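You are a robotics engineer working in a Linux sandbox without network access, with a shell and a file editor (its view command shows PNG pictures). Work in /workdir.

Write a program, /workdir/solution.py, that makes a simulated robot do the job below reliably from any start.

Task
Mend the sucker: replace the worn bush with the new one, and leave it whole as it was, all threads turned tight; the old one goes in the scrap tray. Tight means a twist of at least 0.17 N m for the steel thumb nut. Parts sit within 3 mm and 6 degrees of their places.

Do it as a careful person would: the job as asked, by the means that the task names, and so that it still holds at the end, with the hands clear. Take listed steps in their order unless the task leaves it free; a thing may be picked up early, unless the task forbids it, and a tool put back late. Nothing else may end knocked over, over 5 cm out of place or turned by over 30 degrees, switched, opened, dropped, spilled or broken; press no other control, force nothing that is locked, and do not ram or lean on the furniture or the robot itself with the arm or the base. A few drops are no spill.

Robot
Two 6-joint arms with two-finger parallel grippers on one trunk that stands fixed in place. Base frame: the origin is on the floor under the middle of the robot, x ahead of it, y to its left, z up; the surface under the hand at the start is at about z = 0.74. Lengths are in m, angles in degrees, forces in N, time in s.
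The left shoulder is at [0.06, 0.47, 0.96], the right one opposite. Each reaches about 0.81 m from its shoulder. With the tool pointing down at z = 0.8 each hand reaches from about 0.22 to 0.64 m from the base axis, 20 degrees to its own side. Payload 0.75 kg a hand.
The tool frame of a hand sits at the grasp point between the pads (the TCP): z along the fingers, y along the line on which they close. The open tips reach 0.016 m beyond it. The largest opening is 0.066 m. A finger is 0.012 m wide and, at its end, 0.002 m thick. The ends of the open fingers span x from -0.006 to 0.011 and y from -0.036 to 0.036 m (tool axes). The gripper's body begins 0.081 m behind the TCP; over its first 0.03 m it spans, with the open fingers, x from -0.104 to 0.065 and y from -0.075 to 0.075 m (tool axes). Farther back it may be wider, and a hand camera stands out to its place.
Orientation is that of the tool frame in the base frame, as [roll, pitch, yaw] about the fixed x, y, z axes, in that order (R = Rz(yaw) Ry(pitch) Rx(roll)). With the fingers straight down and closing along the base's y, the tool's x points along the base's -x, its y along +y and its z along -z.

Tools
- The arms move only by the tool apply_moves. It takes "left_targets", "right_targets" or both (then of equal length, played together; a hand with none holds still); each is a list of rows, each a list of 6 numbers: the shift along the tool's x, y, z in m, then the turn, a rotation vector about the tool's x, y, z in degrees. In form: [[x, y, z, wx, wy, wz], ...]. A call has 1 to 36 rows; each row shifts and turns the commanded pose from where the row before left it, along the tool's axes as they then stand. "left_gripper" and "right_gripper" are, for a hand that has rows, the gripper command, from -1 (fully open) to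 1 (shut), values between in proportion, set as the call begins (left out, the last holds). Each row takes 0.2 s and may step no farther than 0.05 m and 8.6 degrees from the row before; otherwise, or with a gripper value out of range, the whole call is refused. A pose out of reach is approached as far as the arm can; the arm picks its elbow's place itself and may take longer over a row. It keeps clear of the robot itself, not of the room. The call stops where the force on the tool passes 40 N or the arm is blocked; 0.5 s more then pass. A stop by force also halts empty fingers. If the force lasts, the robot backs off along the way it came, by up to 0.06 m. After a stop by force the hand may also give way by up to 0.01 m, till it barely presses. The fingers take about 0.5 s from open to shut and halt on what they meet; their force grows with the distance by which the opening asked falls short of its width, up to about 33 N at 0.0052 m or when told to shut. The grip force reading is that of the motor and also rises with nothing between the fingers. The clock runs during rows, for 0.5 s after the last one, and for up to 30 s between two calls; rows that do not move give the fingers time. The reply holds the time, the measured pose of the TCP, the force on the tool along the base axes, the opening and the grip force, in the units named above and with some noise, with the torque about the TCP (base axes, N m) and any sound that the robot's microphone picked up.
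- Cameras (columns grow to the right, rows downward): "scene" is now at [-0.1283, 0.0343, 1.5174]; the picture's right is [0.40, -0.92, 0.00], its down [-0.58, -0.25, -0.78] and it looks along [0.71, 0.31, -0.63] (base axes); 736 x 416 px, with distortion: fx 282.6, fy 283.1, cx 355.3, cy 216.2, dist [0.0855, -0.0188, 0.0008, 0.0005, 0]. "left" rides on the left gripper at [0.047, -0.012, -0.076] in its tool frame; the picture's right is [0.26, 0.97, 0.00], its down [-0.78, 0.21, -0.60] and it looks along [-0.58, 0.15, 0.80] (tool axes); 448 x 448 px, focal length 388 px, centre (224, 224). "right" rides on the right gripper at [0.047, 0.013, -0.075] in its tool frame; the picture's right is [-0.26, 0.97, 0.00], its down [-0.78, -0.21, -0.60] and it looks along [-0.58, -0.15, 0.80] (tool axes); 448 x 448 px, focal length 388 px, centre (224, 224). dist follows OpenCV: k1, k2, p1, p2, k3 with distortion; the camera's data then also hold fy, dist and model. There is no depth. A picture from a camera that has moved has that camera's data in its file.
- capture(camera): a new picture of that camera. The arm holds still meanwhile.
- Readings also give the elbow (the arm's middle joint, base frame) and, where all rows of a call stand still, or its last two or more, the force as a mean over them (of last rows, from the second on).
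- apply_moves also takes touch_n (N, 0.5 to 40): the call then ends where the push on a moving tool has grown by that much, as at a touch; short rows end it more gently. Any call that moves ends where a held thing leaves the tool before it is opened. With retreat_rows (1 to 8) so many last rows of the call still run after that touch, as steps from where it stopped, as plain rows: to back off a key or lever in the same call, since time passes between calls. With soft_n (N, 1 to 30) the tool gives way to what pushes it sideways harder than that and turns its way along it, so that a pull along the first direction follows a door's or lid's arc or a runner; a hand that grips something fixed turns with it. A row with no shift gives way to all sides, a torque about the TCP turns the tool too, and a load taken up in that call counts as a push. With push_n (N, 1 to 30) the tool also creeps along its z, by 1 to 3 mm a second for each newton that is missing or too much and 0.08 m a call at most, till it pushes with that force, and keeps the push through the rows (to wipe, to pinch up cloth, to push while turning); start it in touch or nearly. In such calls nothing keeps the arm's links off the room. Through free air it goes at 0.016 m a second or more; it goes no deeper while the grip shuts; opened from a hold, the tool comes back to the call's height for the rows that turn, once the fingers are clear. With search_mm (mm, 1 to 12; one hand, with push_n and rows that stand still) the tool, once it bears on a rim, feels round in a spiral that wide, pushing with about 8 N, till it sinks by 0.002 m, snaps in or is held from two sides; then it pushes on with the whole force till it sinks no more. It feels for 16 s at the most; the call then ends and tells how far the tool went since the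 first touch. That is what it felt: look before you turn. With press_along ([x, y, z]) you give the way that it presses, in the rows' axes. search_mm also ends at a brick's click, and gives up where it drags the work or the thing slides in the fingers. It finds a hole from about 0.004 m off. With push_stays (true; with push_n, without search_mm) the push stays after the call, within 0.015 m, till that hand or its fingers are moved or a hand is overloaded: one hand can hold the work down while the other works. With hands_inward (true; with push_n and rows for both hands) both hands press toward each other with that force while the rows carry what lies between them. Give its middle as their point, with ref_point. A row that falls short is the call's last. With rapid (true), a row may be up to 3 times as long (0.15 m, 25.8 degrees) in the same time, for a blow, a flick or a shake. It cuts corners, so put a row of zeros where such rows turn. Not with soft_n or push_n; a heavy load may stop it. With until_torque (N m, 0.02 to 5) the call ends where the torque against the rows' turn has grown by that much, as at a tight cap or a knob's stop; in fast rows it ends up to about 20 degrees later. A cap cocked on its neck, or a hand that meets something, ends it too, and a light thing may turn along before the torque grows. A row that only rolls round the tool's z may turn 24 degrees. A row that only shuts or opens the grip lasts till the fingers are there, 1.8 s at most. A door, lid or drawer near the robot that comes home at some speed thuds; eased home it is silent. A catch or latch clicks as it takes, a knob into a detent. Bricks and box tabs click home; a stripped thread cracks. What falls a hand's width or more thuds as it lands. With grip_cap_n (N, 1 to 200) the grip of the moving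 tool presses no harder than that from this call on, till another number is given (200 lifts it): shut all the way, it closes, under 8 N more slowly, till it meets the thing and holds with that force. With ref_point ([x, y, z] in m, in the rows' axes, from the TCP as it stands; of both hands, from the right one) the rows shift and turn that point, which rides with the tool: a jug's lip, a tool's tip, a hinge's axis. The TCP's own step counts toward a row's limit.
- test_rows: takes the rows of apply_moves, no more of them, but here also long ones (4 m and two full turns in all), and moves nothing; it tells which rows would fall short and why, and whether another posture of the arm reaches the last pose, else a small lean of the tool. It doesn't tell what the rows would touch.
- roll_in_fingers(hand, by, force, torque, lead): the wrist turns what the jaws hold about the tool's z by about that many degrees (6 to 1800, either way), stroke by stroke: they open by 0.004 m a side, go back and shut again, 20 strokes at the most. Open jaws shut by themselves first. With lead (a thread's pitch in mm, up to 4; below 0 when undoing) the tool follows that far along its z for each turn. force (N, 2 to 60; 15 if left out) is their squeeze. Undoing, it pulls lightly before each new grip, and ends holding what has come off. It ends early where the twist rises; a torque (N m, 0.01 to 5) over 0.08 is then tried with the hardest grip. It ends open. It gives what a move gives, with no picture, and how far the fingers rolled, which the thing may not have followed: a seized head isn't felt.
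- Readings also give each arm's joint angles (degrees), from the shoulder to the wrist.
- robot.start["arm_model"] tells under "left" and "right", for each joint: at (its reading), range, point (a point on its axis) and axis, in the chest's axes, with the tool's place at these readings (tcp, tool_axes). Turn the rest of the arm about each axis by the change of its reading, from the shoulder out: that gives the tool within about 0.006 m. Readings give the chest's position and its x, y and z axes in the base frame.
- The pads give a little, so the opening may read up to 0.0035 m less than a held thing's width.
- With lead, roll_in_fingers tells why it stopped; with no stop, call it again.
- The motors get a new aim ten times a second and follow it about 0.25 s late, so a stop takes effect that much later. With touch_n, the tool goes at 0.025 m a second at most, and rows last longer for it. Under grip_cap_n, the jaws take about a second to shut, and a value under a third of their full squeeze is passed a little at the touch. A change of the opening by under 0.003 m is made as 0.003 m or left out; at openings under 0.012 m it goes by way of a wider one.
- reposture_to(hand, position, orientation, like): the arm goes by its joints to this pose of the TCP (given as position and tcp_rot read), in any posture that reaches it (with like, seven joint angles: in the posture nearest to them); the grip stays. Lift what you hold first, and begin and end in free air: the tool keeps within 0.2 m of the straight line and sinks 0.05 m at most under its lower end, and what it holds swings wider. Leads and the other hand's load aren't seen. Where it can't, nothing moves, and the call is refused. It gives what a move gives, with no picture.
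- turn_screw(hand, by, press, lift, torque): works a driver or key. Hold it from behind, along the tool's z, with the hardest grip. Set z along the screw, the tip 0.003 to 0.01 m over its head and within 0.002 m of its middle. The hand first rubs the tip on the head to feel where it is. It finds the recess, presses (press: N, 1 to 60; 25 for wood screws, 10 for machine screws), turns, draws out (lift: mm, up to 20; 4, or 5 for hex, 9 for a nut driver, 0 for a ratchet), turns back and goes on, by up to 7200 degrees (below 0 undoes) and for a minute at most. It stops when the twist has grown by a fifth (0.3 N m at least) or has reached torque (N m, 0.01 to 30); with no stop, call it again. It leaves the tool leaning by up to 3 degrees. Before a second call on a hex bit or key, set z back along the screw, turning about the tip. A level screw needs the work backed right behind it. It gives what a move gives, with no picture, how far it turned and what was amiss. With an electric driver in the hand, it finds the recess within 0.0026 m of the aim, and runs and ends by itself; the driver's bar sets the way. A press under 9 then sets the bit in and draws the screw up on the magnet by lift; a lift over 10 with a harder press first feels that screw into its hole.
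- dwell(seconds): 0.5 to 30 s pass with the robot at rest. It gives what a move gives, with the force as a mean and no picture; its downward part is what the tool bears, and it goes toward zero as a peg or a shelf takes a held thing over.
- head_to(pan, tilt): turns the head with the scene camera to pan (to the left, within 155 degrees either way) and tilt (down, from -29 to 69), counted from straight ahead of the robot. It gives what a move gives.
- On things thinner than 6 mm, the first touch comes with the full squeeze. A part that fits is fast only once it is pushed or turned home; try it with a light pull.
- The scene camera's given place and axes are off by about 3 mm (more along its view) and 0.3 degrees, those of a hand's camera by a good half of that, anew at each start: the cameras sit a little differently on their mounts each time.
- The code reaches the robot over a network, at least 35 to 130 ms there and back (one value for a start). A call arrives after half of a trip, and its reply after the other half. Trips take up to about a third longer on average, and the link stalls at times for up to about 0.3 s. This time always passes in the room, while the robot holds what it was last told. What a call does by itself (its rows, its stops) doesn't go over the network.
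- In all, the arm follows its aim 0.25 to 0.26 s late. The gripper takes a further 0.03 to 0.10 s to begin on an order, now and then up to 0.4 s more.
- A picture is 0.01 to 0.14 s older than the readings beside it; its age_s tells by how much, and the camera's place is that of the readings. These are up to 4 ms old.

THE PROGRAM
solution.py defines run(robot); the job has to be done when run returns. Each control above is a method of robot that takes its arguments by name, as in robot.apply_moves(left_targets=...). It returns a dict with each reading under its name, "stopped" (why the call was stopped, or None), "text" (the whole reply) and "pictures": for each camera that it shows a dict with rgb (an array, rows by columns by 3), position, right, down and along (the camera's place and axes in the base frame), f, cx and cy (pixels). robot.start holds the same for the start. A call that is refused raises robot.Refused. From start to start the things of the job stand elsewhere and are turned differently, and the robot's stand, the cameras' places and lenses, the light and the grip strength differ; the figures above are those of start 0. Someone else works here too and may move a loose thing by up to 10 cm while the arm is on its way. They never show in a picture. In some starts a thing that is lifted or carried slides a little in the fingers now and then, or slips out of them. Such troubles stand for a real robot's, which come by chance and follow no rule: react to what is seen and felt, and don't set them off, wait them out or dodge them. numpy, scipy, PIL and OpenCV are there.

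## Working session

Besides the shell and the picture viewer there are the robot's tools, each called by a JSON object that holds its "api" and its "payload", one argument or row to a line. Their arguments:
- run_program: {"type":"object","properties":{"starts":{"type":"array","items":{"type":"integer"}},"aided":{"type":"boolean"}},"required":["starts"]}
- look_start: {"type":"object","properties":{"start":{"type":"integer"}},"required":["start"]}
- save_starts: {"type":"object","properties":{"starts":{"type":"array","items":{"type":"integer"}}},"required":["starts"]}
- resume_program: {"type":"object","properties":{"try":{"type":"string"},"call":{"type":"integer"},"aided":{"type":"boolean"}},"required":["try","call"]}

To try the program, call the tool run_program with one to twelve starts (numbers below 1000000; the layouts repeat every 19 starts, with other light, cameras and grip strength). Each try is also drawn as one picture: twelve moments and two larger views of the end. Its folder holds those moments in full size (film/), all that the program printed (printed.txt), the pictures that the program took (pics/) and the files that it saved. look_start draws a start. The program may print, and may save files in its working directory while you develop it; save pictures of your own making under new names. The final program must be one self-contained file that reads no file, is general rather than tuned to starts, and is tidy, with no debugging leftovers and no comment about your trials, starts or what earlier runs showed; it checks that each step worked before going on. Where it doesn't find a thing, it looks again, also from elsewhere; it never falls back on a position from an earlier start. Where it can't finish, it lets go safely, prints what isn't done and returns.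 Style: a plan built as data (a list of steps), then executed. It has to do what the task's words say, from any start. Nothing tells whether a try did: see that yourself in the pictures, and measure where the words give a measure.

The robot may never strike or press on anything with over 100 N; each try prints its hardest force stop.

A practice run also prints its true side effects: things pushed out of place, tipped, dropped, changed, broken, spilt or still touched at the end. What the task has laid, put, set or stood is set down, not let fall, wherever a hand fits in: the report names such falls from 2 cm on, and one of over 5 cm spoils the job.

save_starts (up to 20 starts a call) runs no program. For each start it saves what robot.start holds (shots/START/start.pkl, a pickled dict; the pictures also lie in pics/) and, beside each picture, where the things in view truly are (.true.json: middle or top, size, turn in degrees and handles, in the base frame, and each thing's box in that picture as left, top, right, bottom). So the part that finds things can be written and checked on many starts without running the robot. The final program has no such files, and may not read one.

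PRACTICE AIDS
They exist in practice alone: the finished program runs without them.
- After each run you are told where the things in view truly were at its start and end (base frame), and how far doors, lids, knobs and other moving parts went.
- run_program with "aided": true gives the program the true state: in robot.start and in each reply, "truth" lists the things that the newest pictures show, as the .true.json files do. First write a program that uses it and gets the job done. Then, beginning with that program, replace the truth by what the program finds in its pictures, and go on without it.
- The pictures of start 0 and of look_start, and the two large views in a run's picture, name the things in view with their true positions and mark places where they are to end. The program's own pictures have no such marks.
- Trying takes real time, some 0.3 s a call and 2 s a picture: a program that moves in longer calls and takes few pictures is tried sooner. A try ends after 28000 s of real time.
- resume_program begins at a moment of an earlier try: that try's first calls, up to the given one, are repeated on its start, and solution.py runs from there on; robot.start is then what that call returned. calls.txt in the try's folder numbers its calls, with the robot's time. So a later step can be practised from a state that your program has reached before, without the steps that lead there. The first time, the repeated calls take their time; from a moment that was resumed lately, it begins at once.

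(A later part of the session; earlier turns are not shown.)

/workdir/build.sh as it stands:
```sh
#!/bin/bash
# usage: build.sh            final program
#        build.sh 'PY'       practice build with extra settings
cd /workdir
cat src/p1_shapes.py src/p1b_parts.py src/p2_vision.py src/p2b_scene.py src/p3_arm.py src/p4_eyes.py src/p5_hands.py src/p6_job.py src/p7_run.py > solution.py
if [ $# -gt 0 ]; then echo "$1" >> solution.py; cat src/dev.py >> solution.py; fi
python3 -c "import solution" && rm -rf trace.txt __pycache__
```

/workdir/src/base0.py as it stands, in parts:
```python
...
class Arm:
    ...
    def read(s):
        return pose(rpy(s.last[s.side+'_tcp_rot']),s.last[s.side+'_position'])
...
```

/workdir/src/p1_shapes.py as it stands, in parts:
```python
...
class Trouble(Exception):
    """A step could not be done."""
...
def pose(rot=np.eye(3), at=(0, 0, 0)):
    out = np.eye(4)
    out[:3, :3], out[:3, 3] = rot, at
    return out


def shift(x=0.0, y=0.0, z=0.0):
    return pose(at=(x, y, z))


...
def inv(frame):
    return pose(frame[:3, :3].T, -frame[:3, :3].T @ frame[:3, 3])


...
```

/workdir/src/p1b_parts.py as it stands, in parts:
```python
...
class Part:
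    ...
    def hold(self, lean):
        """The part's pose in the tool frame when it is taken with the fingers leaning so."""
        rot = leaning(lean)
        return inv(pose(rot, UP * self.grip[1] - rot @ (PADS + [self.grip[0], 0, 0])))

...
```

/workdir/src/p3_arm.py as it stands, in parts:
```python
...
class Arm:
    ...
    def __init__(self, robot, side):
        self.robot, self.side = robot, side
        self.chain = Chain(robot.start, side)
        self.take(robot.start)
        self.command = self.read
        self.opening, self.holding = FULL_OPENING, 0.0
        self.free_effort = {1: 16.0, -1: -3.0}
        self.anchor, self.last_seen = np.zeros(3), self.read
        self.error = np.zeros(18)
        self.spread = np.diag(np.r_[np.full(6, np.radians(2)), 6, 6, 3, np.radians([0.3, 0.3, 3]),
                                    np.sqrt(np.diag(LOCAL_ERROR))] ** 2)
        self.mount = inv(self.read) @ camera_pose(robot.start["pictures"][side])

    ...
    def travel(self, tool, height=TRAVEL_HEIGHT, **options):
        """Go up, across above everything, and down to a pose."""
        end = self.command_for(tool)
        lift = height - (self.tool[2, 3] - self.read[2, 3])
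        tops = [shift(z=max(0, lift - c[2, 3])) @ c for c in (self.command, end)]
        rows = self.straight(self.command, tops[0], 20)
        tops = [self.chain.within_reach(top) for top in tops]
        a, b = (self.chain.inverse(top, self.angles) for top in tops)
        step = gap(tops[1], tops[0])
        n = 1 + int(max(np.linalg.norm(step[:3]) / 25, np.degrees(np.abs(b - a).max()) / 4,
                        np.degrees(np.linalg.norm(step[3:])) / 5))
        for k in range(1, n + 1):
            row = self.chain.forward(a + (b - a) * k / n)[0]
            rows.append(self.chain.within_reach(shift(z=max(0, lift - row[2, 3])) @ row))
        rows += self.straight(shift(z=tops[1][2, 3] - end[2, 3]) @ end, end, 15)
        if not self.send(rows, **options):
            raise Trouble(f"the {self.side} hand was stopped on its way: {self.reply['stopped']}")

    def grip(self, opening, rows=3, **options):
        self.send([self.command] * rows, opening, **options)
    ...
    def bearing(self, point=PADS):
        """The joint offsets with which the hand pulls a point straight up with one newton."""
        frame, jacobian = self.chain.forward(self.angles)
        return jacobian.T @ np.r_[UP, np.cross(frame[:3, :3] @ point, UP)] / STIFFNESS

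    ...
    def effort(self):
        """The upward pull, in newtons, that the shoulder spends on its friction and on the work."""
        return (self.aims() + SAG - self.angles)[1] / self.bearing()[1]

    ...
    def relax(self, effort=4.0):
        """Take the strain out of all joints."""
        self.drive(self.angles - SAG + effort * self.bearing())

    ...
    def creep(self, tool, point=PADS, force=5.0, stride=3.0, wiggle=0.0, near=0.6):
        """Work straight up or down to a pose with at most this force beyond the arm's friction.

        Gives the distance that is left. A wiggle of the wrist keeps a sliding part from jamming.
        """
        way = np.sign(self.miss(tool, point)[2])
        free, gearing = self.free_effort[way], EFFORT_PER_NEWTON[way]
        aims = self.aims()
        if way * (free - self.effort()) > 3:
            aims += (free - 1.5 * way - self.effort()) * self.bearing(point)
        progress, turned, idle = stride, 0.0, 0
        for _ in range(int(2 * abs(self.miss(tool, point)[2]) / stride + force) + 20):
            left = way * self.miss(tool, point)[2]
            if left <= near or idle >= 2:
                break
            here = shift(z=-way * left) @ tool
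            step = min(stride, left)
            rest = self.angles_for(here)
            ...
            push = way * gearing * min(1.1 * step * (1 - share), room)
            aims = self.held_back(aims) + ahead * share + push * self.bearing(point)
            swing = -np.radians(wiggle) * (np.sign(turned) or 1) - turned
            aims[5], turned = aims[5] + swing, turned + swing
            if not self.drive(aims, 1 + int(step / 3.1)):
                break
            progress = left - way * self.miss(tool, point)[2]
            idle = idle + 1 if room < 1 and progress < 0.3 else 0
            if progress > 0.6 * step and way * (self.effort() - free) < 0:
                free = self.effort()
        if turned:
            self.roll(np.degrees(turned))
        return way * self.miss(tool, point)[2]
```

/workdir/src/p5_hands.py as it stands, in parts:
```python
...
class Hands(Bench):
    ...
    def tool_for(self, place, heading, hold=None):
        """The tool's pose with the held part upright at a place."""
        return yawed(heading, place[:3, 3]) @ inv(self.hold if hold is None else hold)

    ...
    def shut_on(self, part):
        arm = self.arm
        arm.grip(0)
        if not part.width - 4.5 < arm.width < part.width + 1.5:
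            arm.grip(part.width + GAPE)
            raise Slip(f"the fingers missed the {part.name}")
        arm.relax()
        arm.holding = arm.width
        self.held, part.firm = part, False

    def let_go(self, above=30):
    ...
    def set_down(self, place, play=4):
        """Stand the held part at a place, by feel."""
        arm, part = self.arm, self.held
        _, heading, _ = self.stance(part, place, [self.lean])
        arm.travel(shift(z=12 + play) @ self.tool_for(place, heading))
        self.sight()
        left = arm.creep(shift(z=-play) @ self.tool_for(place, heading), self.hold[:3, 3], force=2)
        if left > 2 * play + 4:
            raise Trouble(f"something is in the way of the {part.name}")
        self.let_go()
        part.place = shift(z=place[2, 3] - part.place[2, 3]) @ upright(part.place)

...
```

```bash
cd /workdir && python3 - <<'EOF'
s=open('src/p3_arm.py').read()
s=s.replace('''            if progress > 0.6 * step and way * (self.effort() - free) < 0:
                free = self.effort()
''','')
s=s.replace('''            raise Trouble(f"the {self.side} hand was stopped on its way: {self.reply['stopped']}")
''','''            raise Trouble(f"the {self.side} hand was stopped on its way: {self.reply['stopped']}")
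        self.free_effort[-1] = np.clip(self.effort(), -9, self.free_effort[-1])
''')
s=s.replace("{1: 16.0, -1: -3.0}","{1: 16.0, -1: -4.0}")
s=s.replace('''        if way * (free - self.effort()) > 3:
            aims += (free - 1.5 * way - self.effort()) * self.bearing(point)''','''        if way * (free - self.effort()) > 8:
            aims += (free - 4 * way - self.effort()) * self.bearing(point)''')
open('src/p3_arm.py','w').write(s)
s=open('src/p5_hands.py').read()
s=s.replace('''        arm.relax()
        arm.holding = arm.width
''','''        arm.relax()
        arm.holding = arm.width
        self.hold = shift(*(inv(arm.tool) @ part.place)[:3, 3] * [1, 0, 1]) @ pose(self.hold[:3, :3])
''')
s=s.replace('''        left = arm.creep(shift(z=-play) @ self.tool_for(place, heading), self.hold[:3, 3], force=2)
        if left > 2 * play + 4:''','''        depth = part.place[2, 3] - place[2, 3] + play
        if arm.creep(shift(z=-depth) @ arm.tool, self.hold[:3, 3], force=3, stride=4) > 2 * play + 4:''')
s=s.replace("arm.travel(shift(z=12 + play) @","arm.travel(shift(z=6 + play) @")
open('src/p5_hands.py','w').write(s)
EOF
./build.sh 'UPTO=5'
```

```text
(no output)
```

{"api": "run_program", "payload": {
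  "starts": [0],
  "aided": true
}}

```text
start 0: the program ran to its end; ended at 253 s after 183 calls; force stops 0; side effects: lifter nut0 is still touched; picture: runs/017_start0/film.png
truly, at the start (base frame, m): sucker piston middle [0.509, 0.255, 0.802], turned -45.0 degrees; new bush middle [0.333, 0.271, 0.755], turned 20.0 degrees; blue cover plate middle [0.509, 0.255, 0.804], turned -45.0 degrees; white spacer ring middle [0.509, 0.255, 0.832], turned -45.0 degrees; steel thumb nut middle [0.477, 0.286, 0.814], turned -45.0 degrees; steel thumb nut middle [0.541, 0.223, 0.814], turned -45.0 degrees; red sucker cup middle [0.509, 0.255, 0.847], turned -45.0 degrees; worn bush middle [0.509, 0.255, 0.793], turned -45.0 degrees; scrap tray top [0.516, -0.134, 0.744], turned -56.0 degrees; scrap tray middle [0.516, -0.134, 0.752], turned -56.0 degrees
truly, at the end (base frame, m): sucker piston middle [0.509, 0.254, 0.803], turned -35.0 degrees; new bush middle [0.333, 0.271, 0.755], turned 20.0 degrees; blue cover plate middle [0.509, 0.255, 0.804], turned -45.0 degrees; white spacer ring middle [0.471, 0.373, 0.746], turned -32.0 degrees; steel thumb nut middle [0.488, 0.281, 0.892], turned 15.0 degrees; steel thumb nut middle [0.541, 0.223, 0.814], turned -45.0 degrees; red sucker cup middle [0.398, 0.347, 0.748], turned -39.0 degrees; worn bush middle [0.509, 0.254, 0.793], turned -45.0 degrees; scrap tray top [0.516, -0.134, 0.744], turned -56.0 degrees; leaflet middle [0.749, 0.534, 0.873], turned -44.0 degrees; scrap tray middle [0.516, -0.134, 0.752], turned -56.0 degrees
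0 survey () @0; 1 take_off ('cup',) @9; 2 take_off ('ring',) @37; 3 press_piston () @72; 4 unscrew ('first nut',) @96; ^^^^^^^^^^^^^^^^^^^^^^^^^^^^^^^^^^^^^^^^
  File "solution.py", line 1403, in call
    r = f(**kw)
           ~~~~~~~~~~~~^^
Refused: row 1 steps farther than a row can; nothing moved


calls 183 pictures 22 real 213 clock 253.3
```

```bash
cd /workdir && cut -c1-150 runs/017*/trace.txt | sed -n '38,175p'
```

```text
  21     . foot [  0.1  -0.3 104.8] hd -26 lag [-0.   2.  -0.1  0.4  0.5 -0.1] eff 18.7 w 29.4 g 33 F [  4.  -2. -10.] Tz -0.05   
  22     . foot [  0.6   0.1 108.5] hd -26 lag [-0.   2.7  0.2  0.8  0.7 -0.1] eff 24.8 w 29.4 g 33 F [ -1.  -0. -14.] Tz -0.01   
  23     . foot [  0.6   0.1 108.6] hd -26 lag [-0.   3.1  0.4  0.7  0.2 -0.1] eff 28.7 w 29.4 g 33 F [  6.  -2. -17.] Tz -0.05   
  24     . foot [  0.5  -0.3 108.6] hd -26 lag [ 0.2  4.2  1.   1.   0.4 -0.1] eff 38.5 w 29.4 g 33 F [  8.  -4. -25.] Tz 0.05   
  25     . foot [ 13.9   7.6 149.9] hd -26 lag [ 0.2  1.6 -0.2  0.8  0.5 -0.1] eff 14.7 w 29.4 g 34 F [-1.  0. -5.] Tz 0.01  !HEARD pop 
  25   < creep -28.06
  25 < free_spot @[-150.7  -13.9    0. ]
  25 > set_down @[-150.7  -13.9    0. ]
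  25   < stance (0.00,-19.87,0)
  26   . foot [-144.3  -13.4   15.1] hd -20 lag [ 0.1 -0.2 -1.2  0.7  1.1 -0.1] eff -2.5 w 29.4 g 33 F [ 3. -1.  4.] Tz 0.07   
  27   < see_held cup 0.72/93  moved [1.1 0.3 0.2] [ 0.1  3.9 -0. ] foot [-144.1  -13.    15.4] tilt 3.6 | true [-142.  -12.] foot 15 tilt 1
  27   < sight 0.53/99 LOOSE corr [0. 0. 0.] [0. 0. 0.]
  27   > creep @[-142.2  -12.3   17.1] [ 2.13  0.29 21.11] force=3 stride=4
  28     . foot [-144.7  -13.2   11. ] hd -20 lag [ 0.1 -0.3 -1.   0.6  0.7 -0. ] eff -3.4 w 29.4 g 33 F [ 3. -2.  4.] Tz 0.14   
  29     . foot [-146.   -13.4    7.4] hd -20 lag [ 0.1 -0.5 -0.6  0.6  0.6 -0.1] eff -6.5 w 29.4 g 33 F [ 2. -0.  5.] Tz 0.11   
  30     . foot [-146.   -13.8    2.2] hd -19 lag [ 0.2 -0.4 -0.5  0.5  0.4  0.2] eff -4.6 w 29.4 g 33 F [ 1. -0.  5.] Tz 0.12   
  31     . foot [-146.3  -13.4    0.2] hd -20 lag [ 0.1 -0.8 -0.2  0.5  0.7 -0.1] eff -10.5 w 29.4 g 33 F [-6.  3. 12.] Tz -0.01   
  32     . foot [-146.2  -13.2    0.1] hd -20 lag [-0.  -0.9 -0.   0.7  1.1 -0.4] eff -10.9 w 29.4 g 33 F [-12.   4.  12.] Tz 0.04   
  33     . foot [-146.   -13.1    0.1] hd -20 lag [-0.  -0.6  0.2  0.8  0.9 -0.5] eff -7.4 w 29.4 g 32 F [-10.   4.   9.] Tz -0.05   
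  33   < creep 4.11
  33   > let_go
  34     . foot [-145.8  -13.5    0.5] hd -20 lag [-0.   0.3 -0.   0.3  0.4  0. ] eff 4.4 w 29.4 g 33 F [-2.  1. -4.] Tz -0.04   
  35     . pads [-143.6  -13.4    9.7] hd -20 lag [-0.   0.4 -0.1  0.6  0.5 -0.3] eff 4.6 w 46.4 g 0 F [-3.  2. -5.] Tz 0.07   
  36     . pads [-144.2  -14.4   35.9] hd -20 lag [ 0.   1.  -0.2  0.4  0.5  0.1] eff 13.0 w 46.4 g 0 F [-1.  1. -9.] Tz -0.1   
  37 < sight 0.49/197  corr [ 1.1  0.3 -0.2] [ 0.1 -0.1 -0. ]
  37 < locate cup True 0.75/135 foot [-144.5  -12.9   -0.9] mid [-144.5  -12.9] tilt 0.2 | true [-144.  -13.] foot 0 tilt 0
  37 == 2 @call 37 clock 49.5
  37 ##### take_off ring
  37 > reach_for ring 
  37   < stance (0.00,-25.70,0)
  38   . pads [  5.8   0.2 128.4] hd -26 lag [-0.   0.1 -1.2  0.5  0.7 -0.1] eff 1.2 w 32.4 g 0 F [ 3. -2.  5.] Tz 0.07   
  39   < sight 0.65/473  corr [ 0.1  0.5 -0.1] [-0.3  0.4  0. ]
  39   < locate ring False 0.35/86 foot [ 0.   0.  85.6] mid [0. 0.] tilt 0.0 | true [3. 1.] foot 95 tilt 2
  39   > search ring
  39     > look_at [507.08 255.08 740.  ] 260 0
  40       . pads [-61.8 -42.8 152.9] hd -26 lag [-0.2  1.2 -0.8  0.6  0.7 -0.4] eff 12.9 w 65.6 g 0 F [14. -8. -1.] Tz 0.06   
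  41       < sight 0.64/1048  corr [-0.  -0.3 -0.2] [ 0.2 -0.3 -0. ]
  41     < locate ring True 0.75/107 foot [ 1.   0.3 97.1] mid [1.  0.3] tilt 0.4 | true [3. 1.] foot 95 tilt 2
  41   < stance (0.00,-25.71,0)
  42   . pads [  5.7  -1.7 138.6] hd -26 lag [ 0.3 -0.1 -0.5  0.2  0.2 -0.1] eff -1.2 w 32.4 g 0 F [-4.  2.  2.] Tz -0.03   
  43   < sight 0.65/495  corr [-0.2  0.3  0.1] [-0.3  0.3 -0. ]
  43   < locate ring True 0.77/105 foot [ 1.7  1.  96.6] mid [1.8 1. ] tilt 0.9 | true [3. 1.] foot 95 tilt 2
  44   . pads [  4.3   2.  113.5] hd -26 lag [ 0.2 -0.2 -0.7  0.4  0.5 -0. ] eff -2.2 w 32.4 g 0 F [ 2. -2.  4.] Tz 0.0   
  45   < sight 0.59/420  corr [ 0.2 -0.1 -0.3] [-0.1  0.1 -0. ]
  45   < locate ring True 0.66/105 foot [ 1.9  1.3 95.9] mid [2.1 1.4] tilt 1.5 | true [3. 1.] foot 95 tilt 2
  45   > creep @[  4.    2.  115.9] force=3 near=1
  46     . pads [  3.3   2.7 108.4] hd -26 lag [ 0.1  0.1 -0.8  0.6  0.8 -0.3] eff 0.6 w 32.4 g 0 F [-1.  0.  3.] Tz 0.06   
  47     . pads [  4.3   3.4 106.7] hd -26 lag [-0.1  0.1 -1.2  0.8  1.  -0.6] eff 1.1 w 32.4 g 0 F [ 1. -0.  4.] Tz 0.06   
  48     . pads [  3.1   3.3 103.4] hd -25 lag [-0.3  0.  -1.   0.9  0.6 -0.6] eff 0.3 w 32.4 g 0 F [1. 0. 4.] Tz 0.05   
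  48   < creep -0.53
  48   > settle @[  4.    2.  115.9] level=1.00
  49     . pads [  2.1   2.8 101.8] hd -25 lag [-0.2  0.1 -0.8  0.4  0.5 -0.4] eff 0.9 w 32.4 g 0 F [ 6. -2.  4.] Tz 0.02   
  50     . pads [  2.6   2.5 101.1] hd -25 lag [-0.2  0.1 -0.6  0.2  0.5 -0.3] eff 0.7 w 32.4 g 0 F [1. 0. 4.] Tz -0.04   
  51     . pads [  3.6   2.4 101. ] hd -25 lag [-0.2  0.1 -0.6  0.1  0.4 -0.4] eff 0.5 w 32.4 g 0 F [ 4. -2.  4.] Tz -0.01   
  51   < settle True
  52 . pads [  4.1   1.5 101.2] hd -25 lag [-0.2  0.1 -0.6  0.6  0.5 -0.6] eff 0.6 w 16.7 g 33 F [ 0. -0.  3.] Tz 0.02   
  53 . pads [  4.4   1.6 102.6] hd -25 lag [-0.   0.4 -0.   0.2  0.4 -0.1] eff 4.1 w 16.7 g 33 F [-2.  0.  0.] Tz 0.03   
  53 > draw_off ring
  53   > creep @[  4.3   1.8 140.7] force=10 stride=4 wiggle=8 near=2
  54     . foot [ 2.1  0.9 99.8] hd -33 lag [ 0.   1.6  0.   0.7  1.  -0.1] eff 14.6 w 16.7 g 33 F [-8.  3. -7.] Tz -0.02   
  55     . foot [  2.3   1.2 101.7] hd -18 lag [ 0.1  1.9 -0.1  0.4  0.7 -0.1] eff 17.8 w 16.7 g 32 F [ 7. -4. -8.] Tz -0.01   
  56     . foot [  2.5   1.4 107.1] hd -33 lag [0.2 2.3 0.  0.4 1.1 0.2] eff 20.6 w 16.7 g 33 F [ 2. -2. -8.] Tz 0.05   
  57     . foot [  2.4   1.5 112.1] hd -18 lag [ 0.1  2.1  0.1  0.3  0.9 -0.8] eff 19.3 w 16.7 g 33 F [ 1. -1. -8.] Tz -0.06   
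  58     . foot [  2.8   1.1 116.2] hd -33 lag [ 0.1  2.1  0.   0.7  0.7 -0.2] eff 19.4 w 16.7 g 33 F [-1. -0. -9.] Tz -0.04   
  59     . foot [  5.7   2.7 125.3] hd -18 lag [-0.   1.7 -0.3  0.5  0.4 -0.8] eff 15.5 w 16.7 g 33 F [ 0.  0. -8.] Tz 0.02   
  60     . foot [  5.5   3.6 126.6] hd -25 lag [ 0.   1.7 -0.4  0.3  0.6  0.3] eff 15.1 w 16.7 g 33 F [ 7. -3. -5.] Tz 0.04   
  60   < creep -4.66
  60 < free_spot @[-118.4   55.8    0. ]
  60 > set_down @[-118.4   55.8    0. ]
  60   < stance (0.00,-12.92,0)
  61   . foot [-113.4   56.    14.8] hd -13 lag [-0.  -0.3 -0.6  1.   0.4 -0.5] eff -3.6 w 16.7 g 33 F [ 4. -1.  4.] Tz 0.07   
  62   < see_held ring 0.85/60  moved [1.  0.2 0.4] [0. 2. 0.] foot [-112.9   56.5   15.2] tilt 1.6 | true [-112.   56.] foot 15 tilt 2
  62   < sight 0.51/27 LOOSE corr [0. 0. 0.] [0. 0. 0.]
  62   > creep @[-111.6   57.4   14.2] [ 1.71  0.18 18.2 ] force=3 stride=4
  63     . foot [-113.9   55.8   10.9] hd -13 lag [ 0.1 -0.4 -0.4  0.8  0.4 -0.2] eff -4.3 w 16.7 g 33 F [4. 0. 4.] Tz 0.07   
  64     . foot [-115.3   55.3    5.8] hd -13 lag [ 0.  -0.3 -0.3  0.7  0.6 -0.4] eff -3.4 w 16.7 g 33 F [-3.  1.  4.] Tz 0.06   
  65     . foot [-113.3   56.6    1.7] hd -13 lag [ 0.1 -0.3 -0.2  0.7  0.3 -0.3] eff -3.7 w 16.7 g 34 F [-0.  1.  4.] Tz -0.03   
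  66     . foot [-112.9   56.9    0.3] hd -13 lag [ 0.1 -0.8 -0.   0.6  0.3 -0.2] eff -8.6 w 16.7 g 33 F [-4.  0.  8.] Tz -0.05   
  67     . foot [-112.6   57.2    0.2] hd -13 lag [ 0.  -0.8  0.   0.6  0.4 -0.2] eff -8.7 w 16.7 g 33 F [-12.   3.  10.] Tz -0.04   
  68     . foot [-112.1   57.4    0.2] hd -13 lag [ 0.  -0.5 -0.2  0.6  0.7 -0.2] eff -5.8 w 16.7 g 34 F [-12.   3.   6.] Tz -0.05   
  68   < creep 4.22
  68   > let_go
  69     . foot [-111.    57.     1.6] hd -13 lag [-0.1  0.4 -0.2  0.7  0.6 -0.6] eff 4.0 w 16.7 g 34 F [-3.  2. -1.] Tz -0.05   
  70     . pads [-109.4   57.6    7.8] hd -13 lag [-0.1  0.3 -0.1  0.9  0.5 -0.6] eff 3.5 w 32.7 g 0 F [-5.  0. -1.] Tz -0.09   
  71     . pads [-112.2   54.9   30.6] hd -13 lag [-0.1  1.2  0.   0.8  0.4 -0.5] eff 13.5 w 32.7 g 0 F [-1.  1. -8.] Tz -0.06   
  72 < sight 0.57/34 LOOSE corr [0. 0. 0.] [0. 0. 0.]
  72 < locate ring True 0.94/105 foot [-110.8   57.2   -0.2] mid [-110.8   57.2] tilt 0.1 | true [-110.   57.] foot 0 tilt 0
  72 == 3 @call 72 clock 89.6
  72 ##### press_piston
  72 > look_at [507.08 255.08 820.  ] 150
  73   . pads [-19.5 -13.7 158. ] hd -26 lag [-0.3  0.2 -0.3  0.8  0.5 -0.6] eff 1.6 w 65.9 g 0 F [-12.   7.  -2.] Tz 0.0   
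  74   < sight 0.61/886  corr [-0.2 -0.2  0.1] [ 0.1 -0.1  0. ]
  74 < locate piston True 0.61/168 foot [-0.4 -0.1 24.5] mid [1.4 0.6] tilt 2.4 | true [1. 0.] foot 25 tilt 2
  74 > reach_for piston
  74   < stance (0.00,-25.70,0)
  75   . pads [  4.8  -0.8 150.3] hd -26 lag [ 0.1 -0.5  0.1  0.4  0.3 -0.3] eff -4.7 w 22.7 g 0 F [-5.  2.  4.] Tz 0.02   
  76   < sight 0.62/479  corr [-0.   0.3  0.2] [-0.1  0.2 -0. ]
  76   < locate piston True 0.64/182 foot [-0.4 -0.  27.5] mid [0.7 0.4] tilt 1.4 | true [1. 0.] foot 25 tilt 2
  77   . pads [  6.6   3.9 124.9] hd -26 lag [-0.1 -0.3 -0.7  0.5  0.5 -0.5] eff -3.0 w 22.7 g 0 F [ 3. -2.  5.] Tz 0.04   
  78   < sight 0.65/393  corr [ 0.1 -0.  -0.2] [-0.1  0.1  0. ]
  78   < locate piston True 0.65/175 foot [-0.4 -0.1 25.4] mid [1.1 0.7] tilt 2.1 | true [1. 0.] foot 25 tilt 2
  78   > creep @[  4.4   2.  125.4] force=3 near=1
  79     . pads [  4.8   4.5 120.9] hd -26 lag [-0.3 -0.2 -0.7  0.7  0.4 -0.7] eff -2.0 w 22.7 g 0 F [ 4. -2.  4.] Tz 0.04   
  80     . pads [  4.5   3.6 118.1] hd -26 lag [-0.4 -0.1 -0.9  0.6  0.7 -0.6] eff -0.9 w 22.7 g 0 F [-0.  0.  3.] Tz 0.04   
  81     . pads [  4.3   2.6 115.4] hd -26 lag [-0.4 -0.  -1.1  0.6  1.  -0.5] eff -0.3 w 22.7 g 0 F [ 3. -1.  5.] Tz 0.03   
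  82     . pads [  4.2   1.7 113.2] hd -26 lag [-0.4  0.  -1.2  0.6  0.9 -0.4] eff 0.1 w 22.7 g 0 F [ 3. -1.  4.] Tz 0.02   
  82   < creep -0.23
  82   > settle @[  4.4   2.  125.4] level=1.00
  82   < settle True
  83 . pads [  4.3   1.8 113. ] hd -26 lag [-0.4  0.  -1.2  0.6  0.9 -0.4] eff 0.4 w 6.5 g 33 F [ 7. -3.  7.] Tz 0.08   
  84 . pads [  3.8   1.5 113.1] hd -26 lag [ 0.   0.4  0.3  0.3  0.1 -0.1] eff 3.6 w 6.5 g 33 F [-8.  4. -5.] Tz -0.03   
  84 > creep @[  3.9   1.3 114.6] force=12 wiggle=8
  85   . foot [ 0.4 -0.4 25.4] hd -33 lag [-0.2 -0.2 -0.4  0.5  0.7  0.1] eff -1.7 w 6.7 g 33 F [-4.  2.  4.] Tz 0.03   
  86   . foot [ 1.1  0.  25.1] hd -18 lag [-0.4 -0.4 -0.8  0.5  0.6 -1.2] eff -3.7 w 6.5 g 33 F [-8.  5.  5.] Tz -0.03   
  87   . foot [ 1.3  0.4 24.9] hd -33 lag [-0.5 -0.6 -1.3  0.6  0.7  0.1] eff -5.3 w 6.7 g 33 F [-2.  2. 10.] Tz 0.09   
  88   . foot [ 0.4 -0.9 22.2] hd -18 lag [-0.5 -0.8 -1.2  0.5  0.4 -1.2] eff -7.3 w 6.5 g 33 F [ 3. -0. 10.] Tz -0.05   
  89   . foot [-1.7 -0.7 18.7] hd -33 lag [-0.4 -0.7 -1.3  0.5  0.7  0.1] eff -6.7 w 6.5 g 33 F [ 8. -4. 11.] Tz 0.08   
  90   . foot [-0.7 -1.  15. ] hd -19 lag [-0.4 -0.8 -1.   0.4  0.5 -1.2] eff -7.1 w 6.5 g 33 F [-1.  1. 10.] Tz -0.01   
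  91   . foot [-0.8 -0.9 14.8] hd -25 lag [-0.4 -0.8 -1.   0.5  0.4  0.5] eff -7.1 w 6.7 g 33 F [ 1.  0. 12.] Tz 0.12   
  91 < creep -0.18
  91 > let_go
  92   . foot [-0.9 -1.  14.9] hd -25 lag [ 0.   0.5  0.1  0.3  0.2 -0.1] eff 4.6 w 6.5 g 33 F [-9.  4. -0.] Tz -0.05   
  93   . pads [  4.2   0.7 103.4] hd -25 lag [ 0.   0.5 -0.   0.3  0.1 -0.1] eff 4.5 w 22.7 g 0 F [-8.  5. -2.] Tz -0.07   
  94   . pads [  2.8  -0.2 123.3] hd -25 lag [ 0.   1.6  0.   0.3  0.1 -0.1] eff 14.9 w 22.7 g 0 F [-0. -1. -8.] Tz -0.03   
  94 > look_at [507.08 255.08 820.  ] 150
  95   . pads [-18.8 -10.9 149.9] hd -26 lag [-0.5  1.5 -0.9  0.5  0.5 -0.6] eff 14.4 w 65.6 g 0 F [ 18. -10.  -1.] Tz -0.03   
  96   < sight 0.62/870  corr [ 0.1 -0.2  0. ] [0.  0.1 0. ]
  96 < locate piston True 0.61/152 foot [ 0.  -0.1 15.9] mid [ 0.5 -0.2] tilt 0.6 | true [ 1. -1.] foot 16 tilt 0
  96 == 4 @call 96 clock 114.5
  96 ##### unscrew first nut
  96 > reach_for first nut
  96   < stance (0.04,-24.61,0)
  97   . pads [-41.3   0.2 112.2] hd -25 lag [-0.1 -0.2 -1.   0.7  1.  -0.7] eff -2.2 w 38.6 g 0 F [ 2. -1.  4.] Tz 0.04   
  98   < sight 0.59/665  corr [ 0.1  0.1 -0.1] [-0.1  0.1 -0. ]
  98   < locate first nut True 0.66/112 foot [-44.7   0.3  67.6] mid [-44.8   0.3] tilt 0.9 | true [-45.  -1.] foot 68 tilt 0
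  99   . pads [-44.2   0.3  81.5] hd -25 lag [-0.2 -0.3 -0.8  0.9  0.8 -0.9] eff -2.9 w 38.6 g 0 F [ 2. -3.  5.] Tz 0.03   
 100   < sight 0.52/610  corr [-0.  -0.1 -0.4] [-0. -0. -0.]
 100   < locate first nut True 0.56/111 foot [-45.2  -0.1  68.5] mid [-45.2  -0. ] tilt 0.8 | true [-45.  -1.] foot 68 tilt 0
```

```bash
cd /workdir && cut -c1-150 runs/017*/trace.txt | awk '$1>=100 && ($1<=122 || $1>=164)' | head -75
```

```text
 100   < sight 0.52/610  corr [-0.  -0.1 -0.4] [-0. -0. -0.]
 100   < locate first nut True 0.56/111 foot [-45.2  -0.1  68.5] mid [-45.2  -0. ] tilt 0.8 | true [-45.  -1.] foot 68 tilt 0
 100   > creep @[-44.7   0.2  88. ] force=3 near=1
 101     . pads [-44.8   1.   78. ] hd -25 lag [-0.3 -0.3 -0.8  1.1  0.8 -1.2] eff -2.6 w 38.6 g 0 F [ 2. -1.  5.] Tz 0.06   
 102     . pads [-44.2   1.8  75.3] hd -24 lag [-0.3 -0.2 -0.9  0.6  0.6 -0.3] eff -1.6 w 38.6 g 0 F [ 2. -1.  5.] Tz 0.07   
 102   < creep -0.64
 102   > settle @[-44.7   0.2  88. ] level=1.00
 103     . pads [-44.9   0.9  74.7] hd -24 lag [-0.2 -0.2 -0.7  0.4  0.4 -0.2] eff -1.8 w 38.6 g 0 F [ 3. -0.  4.] Tz -0.03   
 103   < settle True
 104 . pads [-44.4   0.4  75.8] hd -24 lag [-0.   0.4  0.   0.5  0.3 -0.4] eff 3.8 w 38.6 g 0 F [-2.  0. -1.] Tz -0.01   
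 105 . pads [-43.6   2.5  76.7] hd 161 lag [ 0.   0.2 -0.2  0.4  0.  -0.2] eff 2.0 w 32.4 g 0 F [ 3. -1. -2.] Tz 0.04   !REACH
 106 . pads [-42.8  -0.3  76.8] hd -112 lag [ 0.2  0.3 -0.4  0.3  0.1 -0.5] eff 2.5 w 32.4 g 0 F [ 0.  0. -1.] Tz 0.02   
 107 . pads [-43.3  -0.2  75.8] hd -94 lag [ 0.4  0.3 -0.3  0.1 -0.3 -0.3] eff 2.5 w 32.4 g 0 F [11. -5. -1.] Tz -0.01   
 108 . pads [-44.8  -1.1  75.7] hd -91 lag [ 0.5  0.3 -0.3  0.2 -0.2 -0.4] eff 2.6 w 32.4 g 0 F [ 0. -0. -3.] Tz -0.02   
 109 . pads [-44.3   1.   75.9] hd -1 lag [ 0.2  0.2 -0.3  0.1 -0.5 -0.8] eff 2.1 w 22.4 g 33 F [ 4. -2.  1.] Tz -0.06   
 110 . pads [-46.   -0.1  75.9] hd -90 lag [ 0.2  0.2 -0.3  0.4  0.   0. ] eff 2.1 w 33.2 g 0 F [ 2. -1. -0.] Tz 0.0   
 110 < stroke 0.15
 111 . pads [-45.6   0.   75.9] hd -90 lag [ 0.1  0.2 -0.2  0.5  0.1 -0.7] eff 2.0 w 33.2 g 0 F [-4.  1. -2.] Tz 0.0   
 112 . pads [-45.7  -0.2  75.9] hd -1 lag [ 0.2  0.2 -0.2  0.3  0.2 -0.8] eff 2.0 w 22.1 g 33 F [ 2. -0.  1.] Tz -0.07   
 113 . pads [-44.8   0.6  75.9] hd -90 lag [ 0.2  0.3 -0.3  0.1  0.   0.2] eff 2.7 w 33.2 g 0 F [ 5. -2. -1.] Tz 0.03   
 113 < stroke 0.15
 114 . pads [-44.9   0.4  76. ] hd -1 lag [ 0.2  0.2 -0.2  0.3 -0.  -0.9] eff 2.1 w 22.1 g 33 F [-1.  0. -1.] Tz 0.04   
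 115 . pads [-44.1   0.2  76.1] hd -90 lag [ 0.2  0.2 -0.2  0.4 -0.2  0.1] eff 2.1 w 33.2 g 0 F [ 3. -2. -1.] Tz 0.0   
 115 < stroke 0.16
 116 . pads [-44.8   0.6  76.1] hd -0 lag [ 0.1  0.2 -0.2  0.4 -0.2 -0.7] eff 1.5 w 22.4 g 33 F [ 1. -0.  1.] Tz 0.04   
 117 . pads [-45.2   0.4  76.2] hd -90 lag [ 0.2  0.1 -0.2  0.1 -0.  -0. ] eff 1.5 w 33.2 g 0 F [-3.  1. -3.] Tz -0.1   
 117 < stroke 0.13
 118 . pads [-45.1  -0.   76.3] hd -0 lag [ 0.2  0.1 -0.2  0.3  0.  -0.6] eff 1.4 w 22.1 g 32 F [-2.  1.  0.] Tz -0.01   
 119 . pads [-44.8  -0.4  76.4] hd -90 lag [ 0.3  0.1 -0.2  0.3 -0.  -0. ] eff 1.4 w 33.2 g 0 F [-0.  0. -1.] Tz -0.07   
 119 < stroke 0.11
 120 . pads [-44.7   0.3  76.5] hd -0 lag [ 0.2  0.1 -0.2  0.4 -0.1 -0.6] eff 1.2 w 22.4 g 33 F [-4.  4. -1.] Tz 0.04   
 121 . pads [-45.4   0.2  76.6] hd -90 lag [ 0.2  0.2 -0.3  0.4  0.2 -0.1] eff 1.6 w 33.2 g 0 F [ 0. -1. -0.] Tz -0.02   
 121 < stroke 0.11
 122 . pads [-45.2   0.   76.5] hd -1 lag [ 0.3  0.1 -0.2  0.2  0.1 -0.8] eff 1.2 w 22.1 g 32 F [ 2. -1.  3.] Tz -0.06   
 164 . pads [-44.5  -0.5  81. ] hd -89 lag [ 0.3  0.1 -0.4  0.1  0.   0.5] eff 1.0 w 33.2 g 0 F [ 5. -3. -1.] Tz 0.06   
 164 < stroke 0.17
 165 . pads [-44.6   0.9  81.3] hd -0 lag [ 0.1  0.  -0.3  0.  -0.1 -0.8] eff 0.1 w 22.4 g 33 F [ 1.  0. -0.] Tz -0.1   
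 166 . pads [-44.3  -0.7  81.3] hd -89 lag [ 0.2  0.  -0.3  0.3 -0.1  0.1] eff 0.3 w 33.2 g 0 F [-0.  0. -1.] Tz 0.02   
 166 < stroke 0.15
 167 . pads [-44.2   0.9  81.1] hd -0 lag [ 0.1  0.1 -0.4  0.  -0.1 -1. ] eff 0.8 w 22.4 g 33 F [-1.  1. -0.] Tz -0.03   
 168 . pads [-44.5  -0.3  81.6] hd -89 lag [ 0.1 -0.  -0.3  0.3 -0.   0.3] eff -0.0 w 33.2 g 0 F [ 1.  1. -1.] Tz 0.05   
 168 < stroke 0.18
 169 . pads [-44.4   0.7  81.7] hd -0 lag [ 0.1  0.  -0.4  0.2  0.  -0.7] eff 0.3 w 22.4 g 33 F [ 3. -1.  1.] Tz -0.01   
 170 . pads [-43.8  -0.6  81.6] hd -89 lag [ 0.2  0.  -0.4  0.4 -0.  -0.1] eff 0.5 w 33.2 g 0 F [ 7. -2. -0.] Tz 0.03   
 170 < stroke 0.13
 171 . pads [-44.3   1.   81.5] hd -0 lag [ 0.1  0.  -0.3  0.1 -0.1 -0.8] eff 0.1 w 22.4 g 33 F [ 0.  0. -0.] Tz 0.03   
 172 . pads [-44.7  -0.6  81.7] hd -89 lag [ 0.2  0.  -0.4  0.2  0.2  0.2] eff 0.1 w 33.2 g 0 F [ 4. -0. -0.] Tz 0.0   
 172 < stroke 0.15
 173 . pads [-44.8   0.4  81.5] hd -0 lag [ 0.1 -0.  -0.3  0.1  0.  -0.6] eff -0.1 w 22.4 g 34 F [ 4. -1.  3.] Tz -0.04   
 174 . pads [-43.8  -0.9  81.5] hd -89 lag [ 0.3  0.  -0.3  0.2 -0.1  0. ] eff 0.1 w 33.2 g 0 F [ 3. -1.  0.] Tz -0.02   
 174 < stroke 0.11
 175 < sight 0.59/339  corr [-0.1  0.1  0.2] [-0.  0.  0.]
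 175 < locate first nut True 0.63/112 foot [-44.5  -0.6  73.5] mid [-44.7  -0.6] tilt 1.3 | true [-45.  -1.] foot 74 tilt 0
 176 . pads [-43.8  -0.9  81.7] hd -90 lag [ 0.3  0.  -0.4  0.2 -0.1 -0.1] eff 0.4 w 22.4 g 32 F [10. -4.  3.] Tz 0.09   
 177 . pads [-43.7  -1.   81.8] hd -90 lag [0.1 0.4 0.2 0.1 0.1 0. ] eff 4.2 w 22.4 g 33 F [-4.  4. -4.] Tz 0.03   
 178 . foot [-45.5  -0.1  73.7] hd 151 lag [ 0.   0.2 -0.2  0.4  0.  -0.2] eff 2.0 w 22.4 g 33 F [-9.  6. -1.] Tz -0.12   !REACH
 178 > draw_off first nut
 178   > creep @[-46.2  -0.2 103. ] force=6 stride=4 wiggle=0 near=2
 179     . foot [-45.7  -0.   74.7] hd 151 lag [-0.   0.9  0.1  0.6 -0.3  0.1] eff 9.5 w 22.4 g 33 F [ 5. -1. -6.] Tz 0.0   
 180     . foot [-45.3   0.2  76.3] hd 151 lag [ 0.1  1.6  0.5  0.8 -0.2  0.3] eff 16.1 w 22.4 g 33 F [  2.  -0. -12.] Tz -0.02   
 181     . foot [-34.4   5.1  94.6] hd 151 lag [ 0.1  0.7 -0.1  0.8 -0.8  0.2] eff 6.7 w 22.4 g 33 F [ 1.  0. -8.] Tz 0.05   
 181   < creep -11.78
 181 < free_spot @[ -49.6 -116.5    0. ]
 181 > set_down @[ -49.6 -116.5    0. ]
 181   < stance (0.00,-38.58,0)
 183   . foot [-34.5   3.7 145. ] hd 152 lag [ -14.7   -8.9  -15.     0.3   20.8 -184.6] eff -87.8 w 22.4 g 33 F [-1.  0. -8.] Tz -0.04   !REACH
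 183   Traceback (most recent call last):
  File "solution.py", line 1524, in run
    _run(_Robot(robot, start))
    ~~~~^^^^^^^^^^^^^^^^^^^^^^
  File "solution.py", line 1371, in run
    step(job, *arguments)
    ~~~~^^^^^^^^^^^^^^^^^
  File "solution.py", line 1509, in g
    try: return f(job, *a)
```

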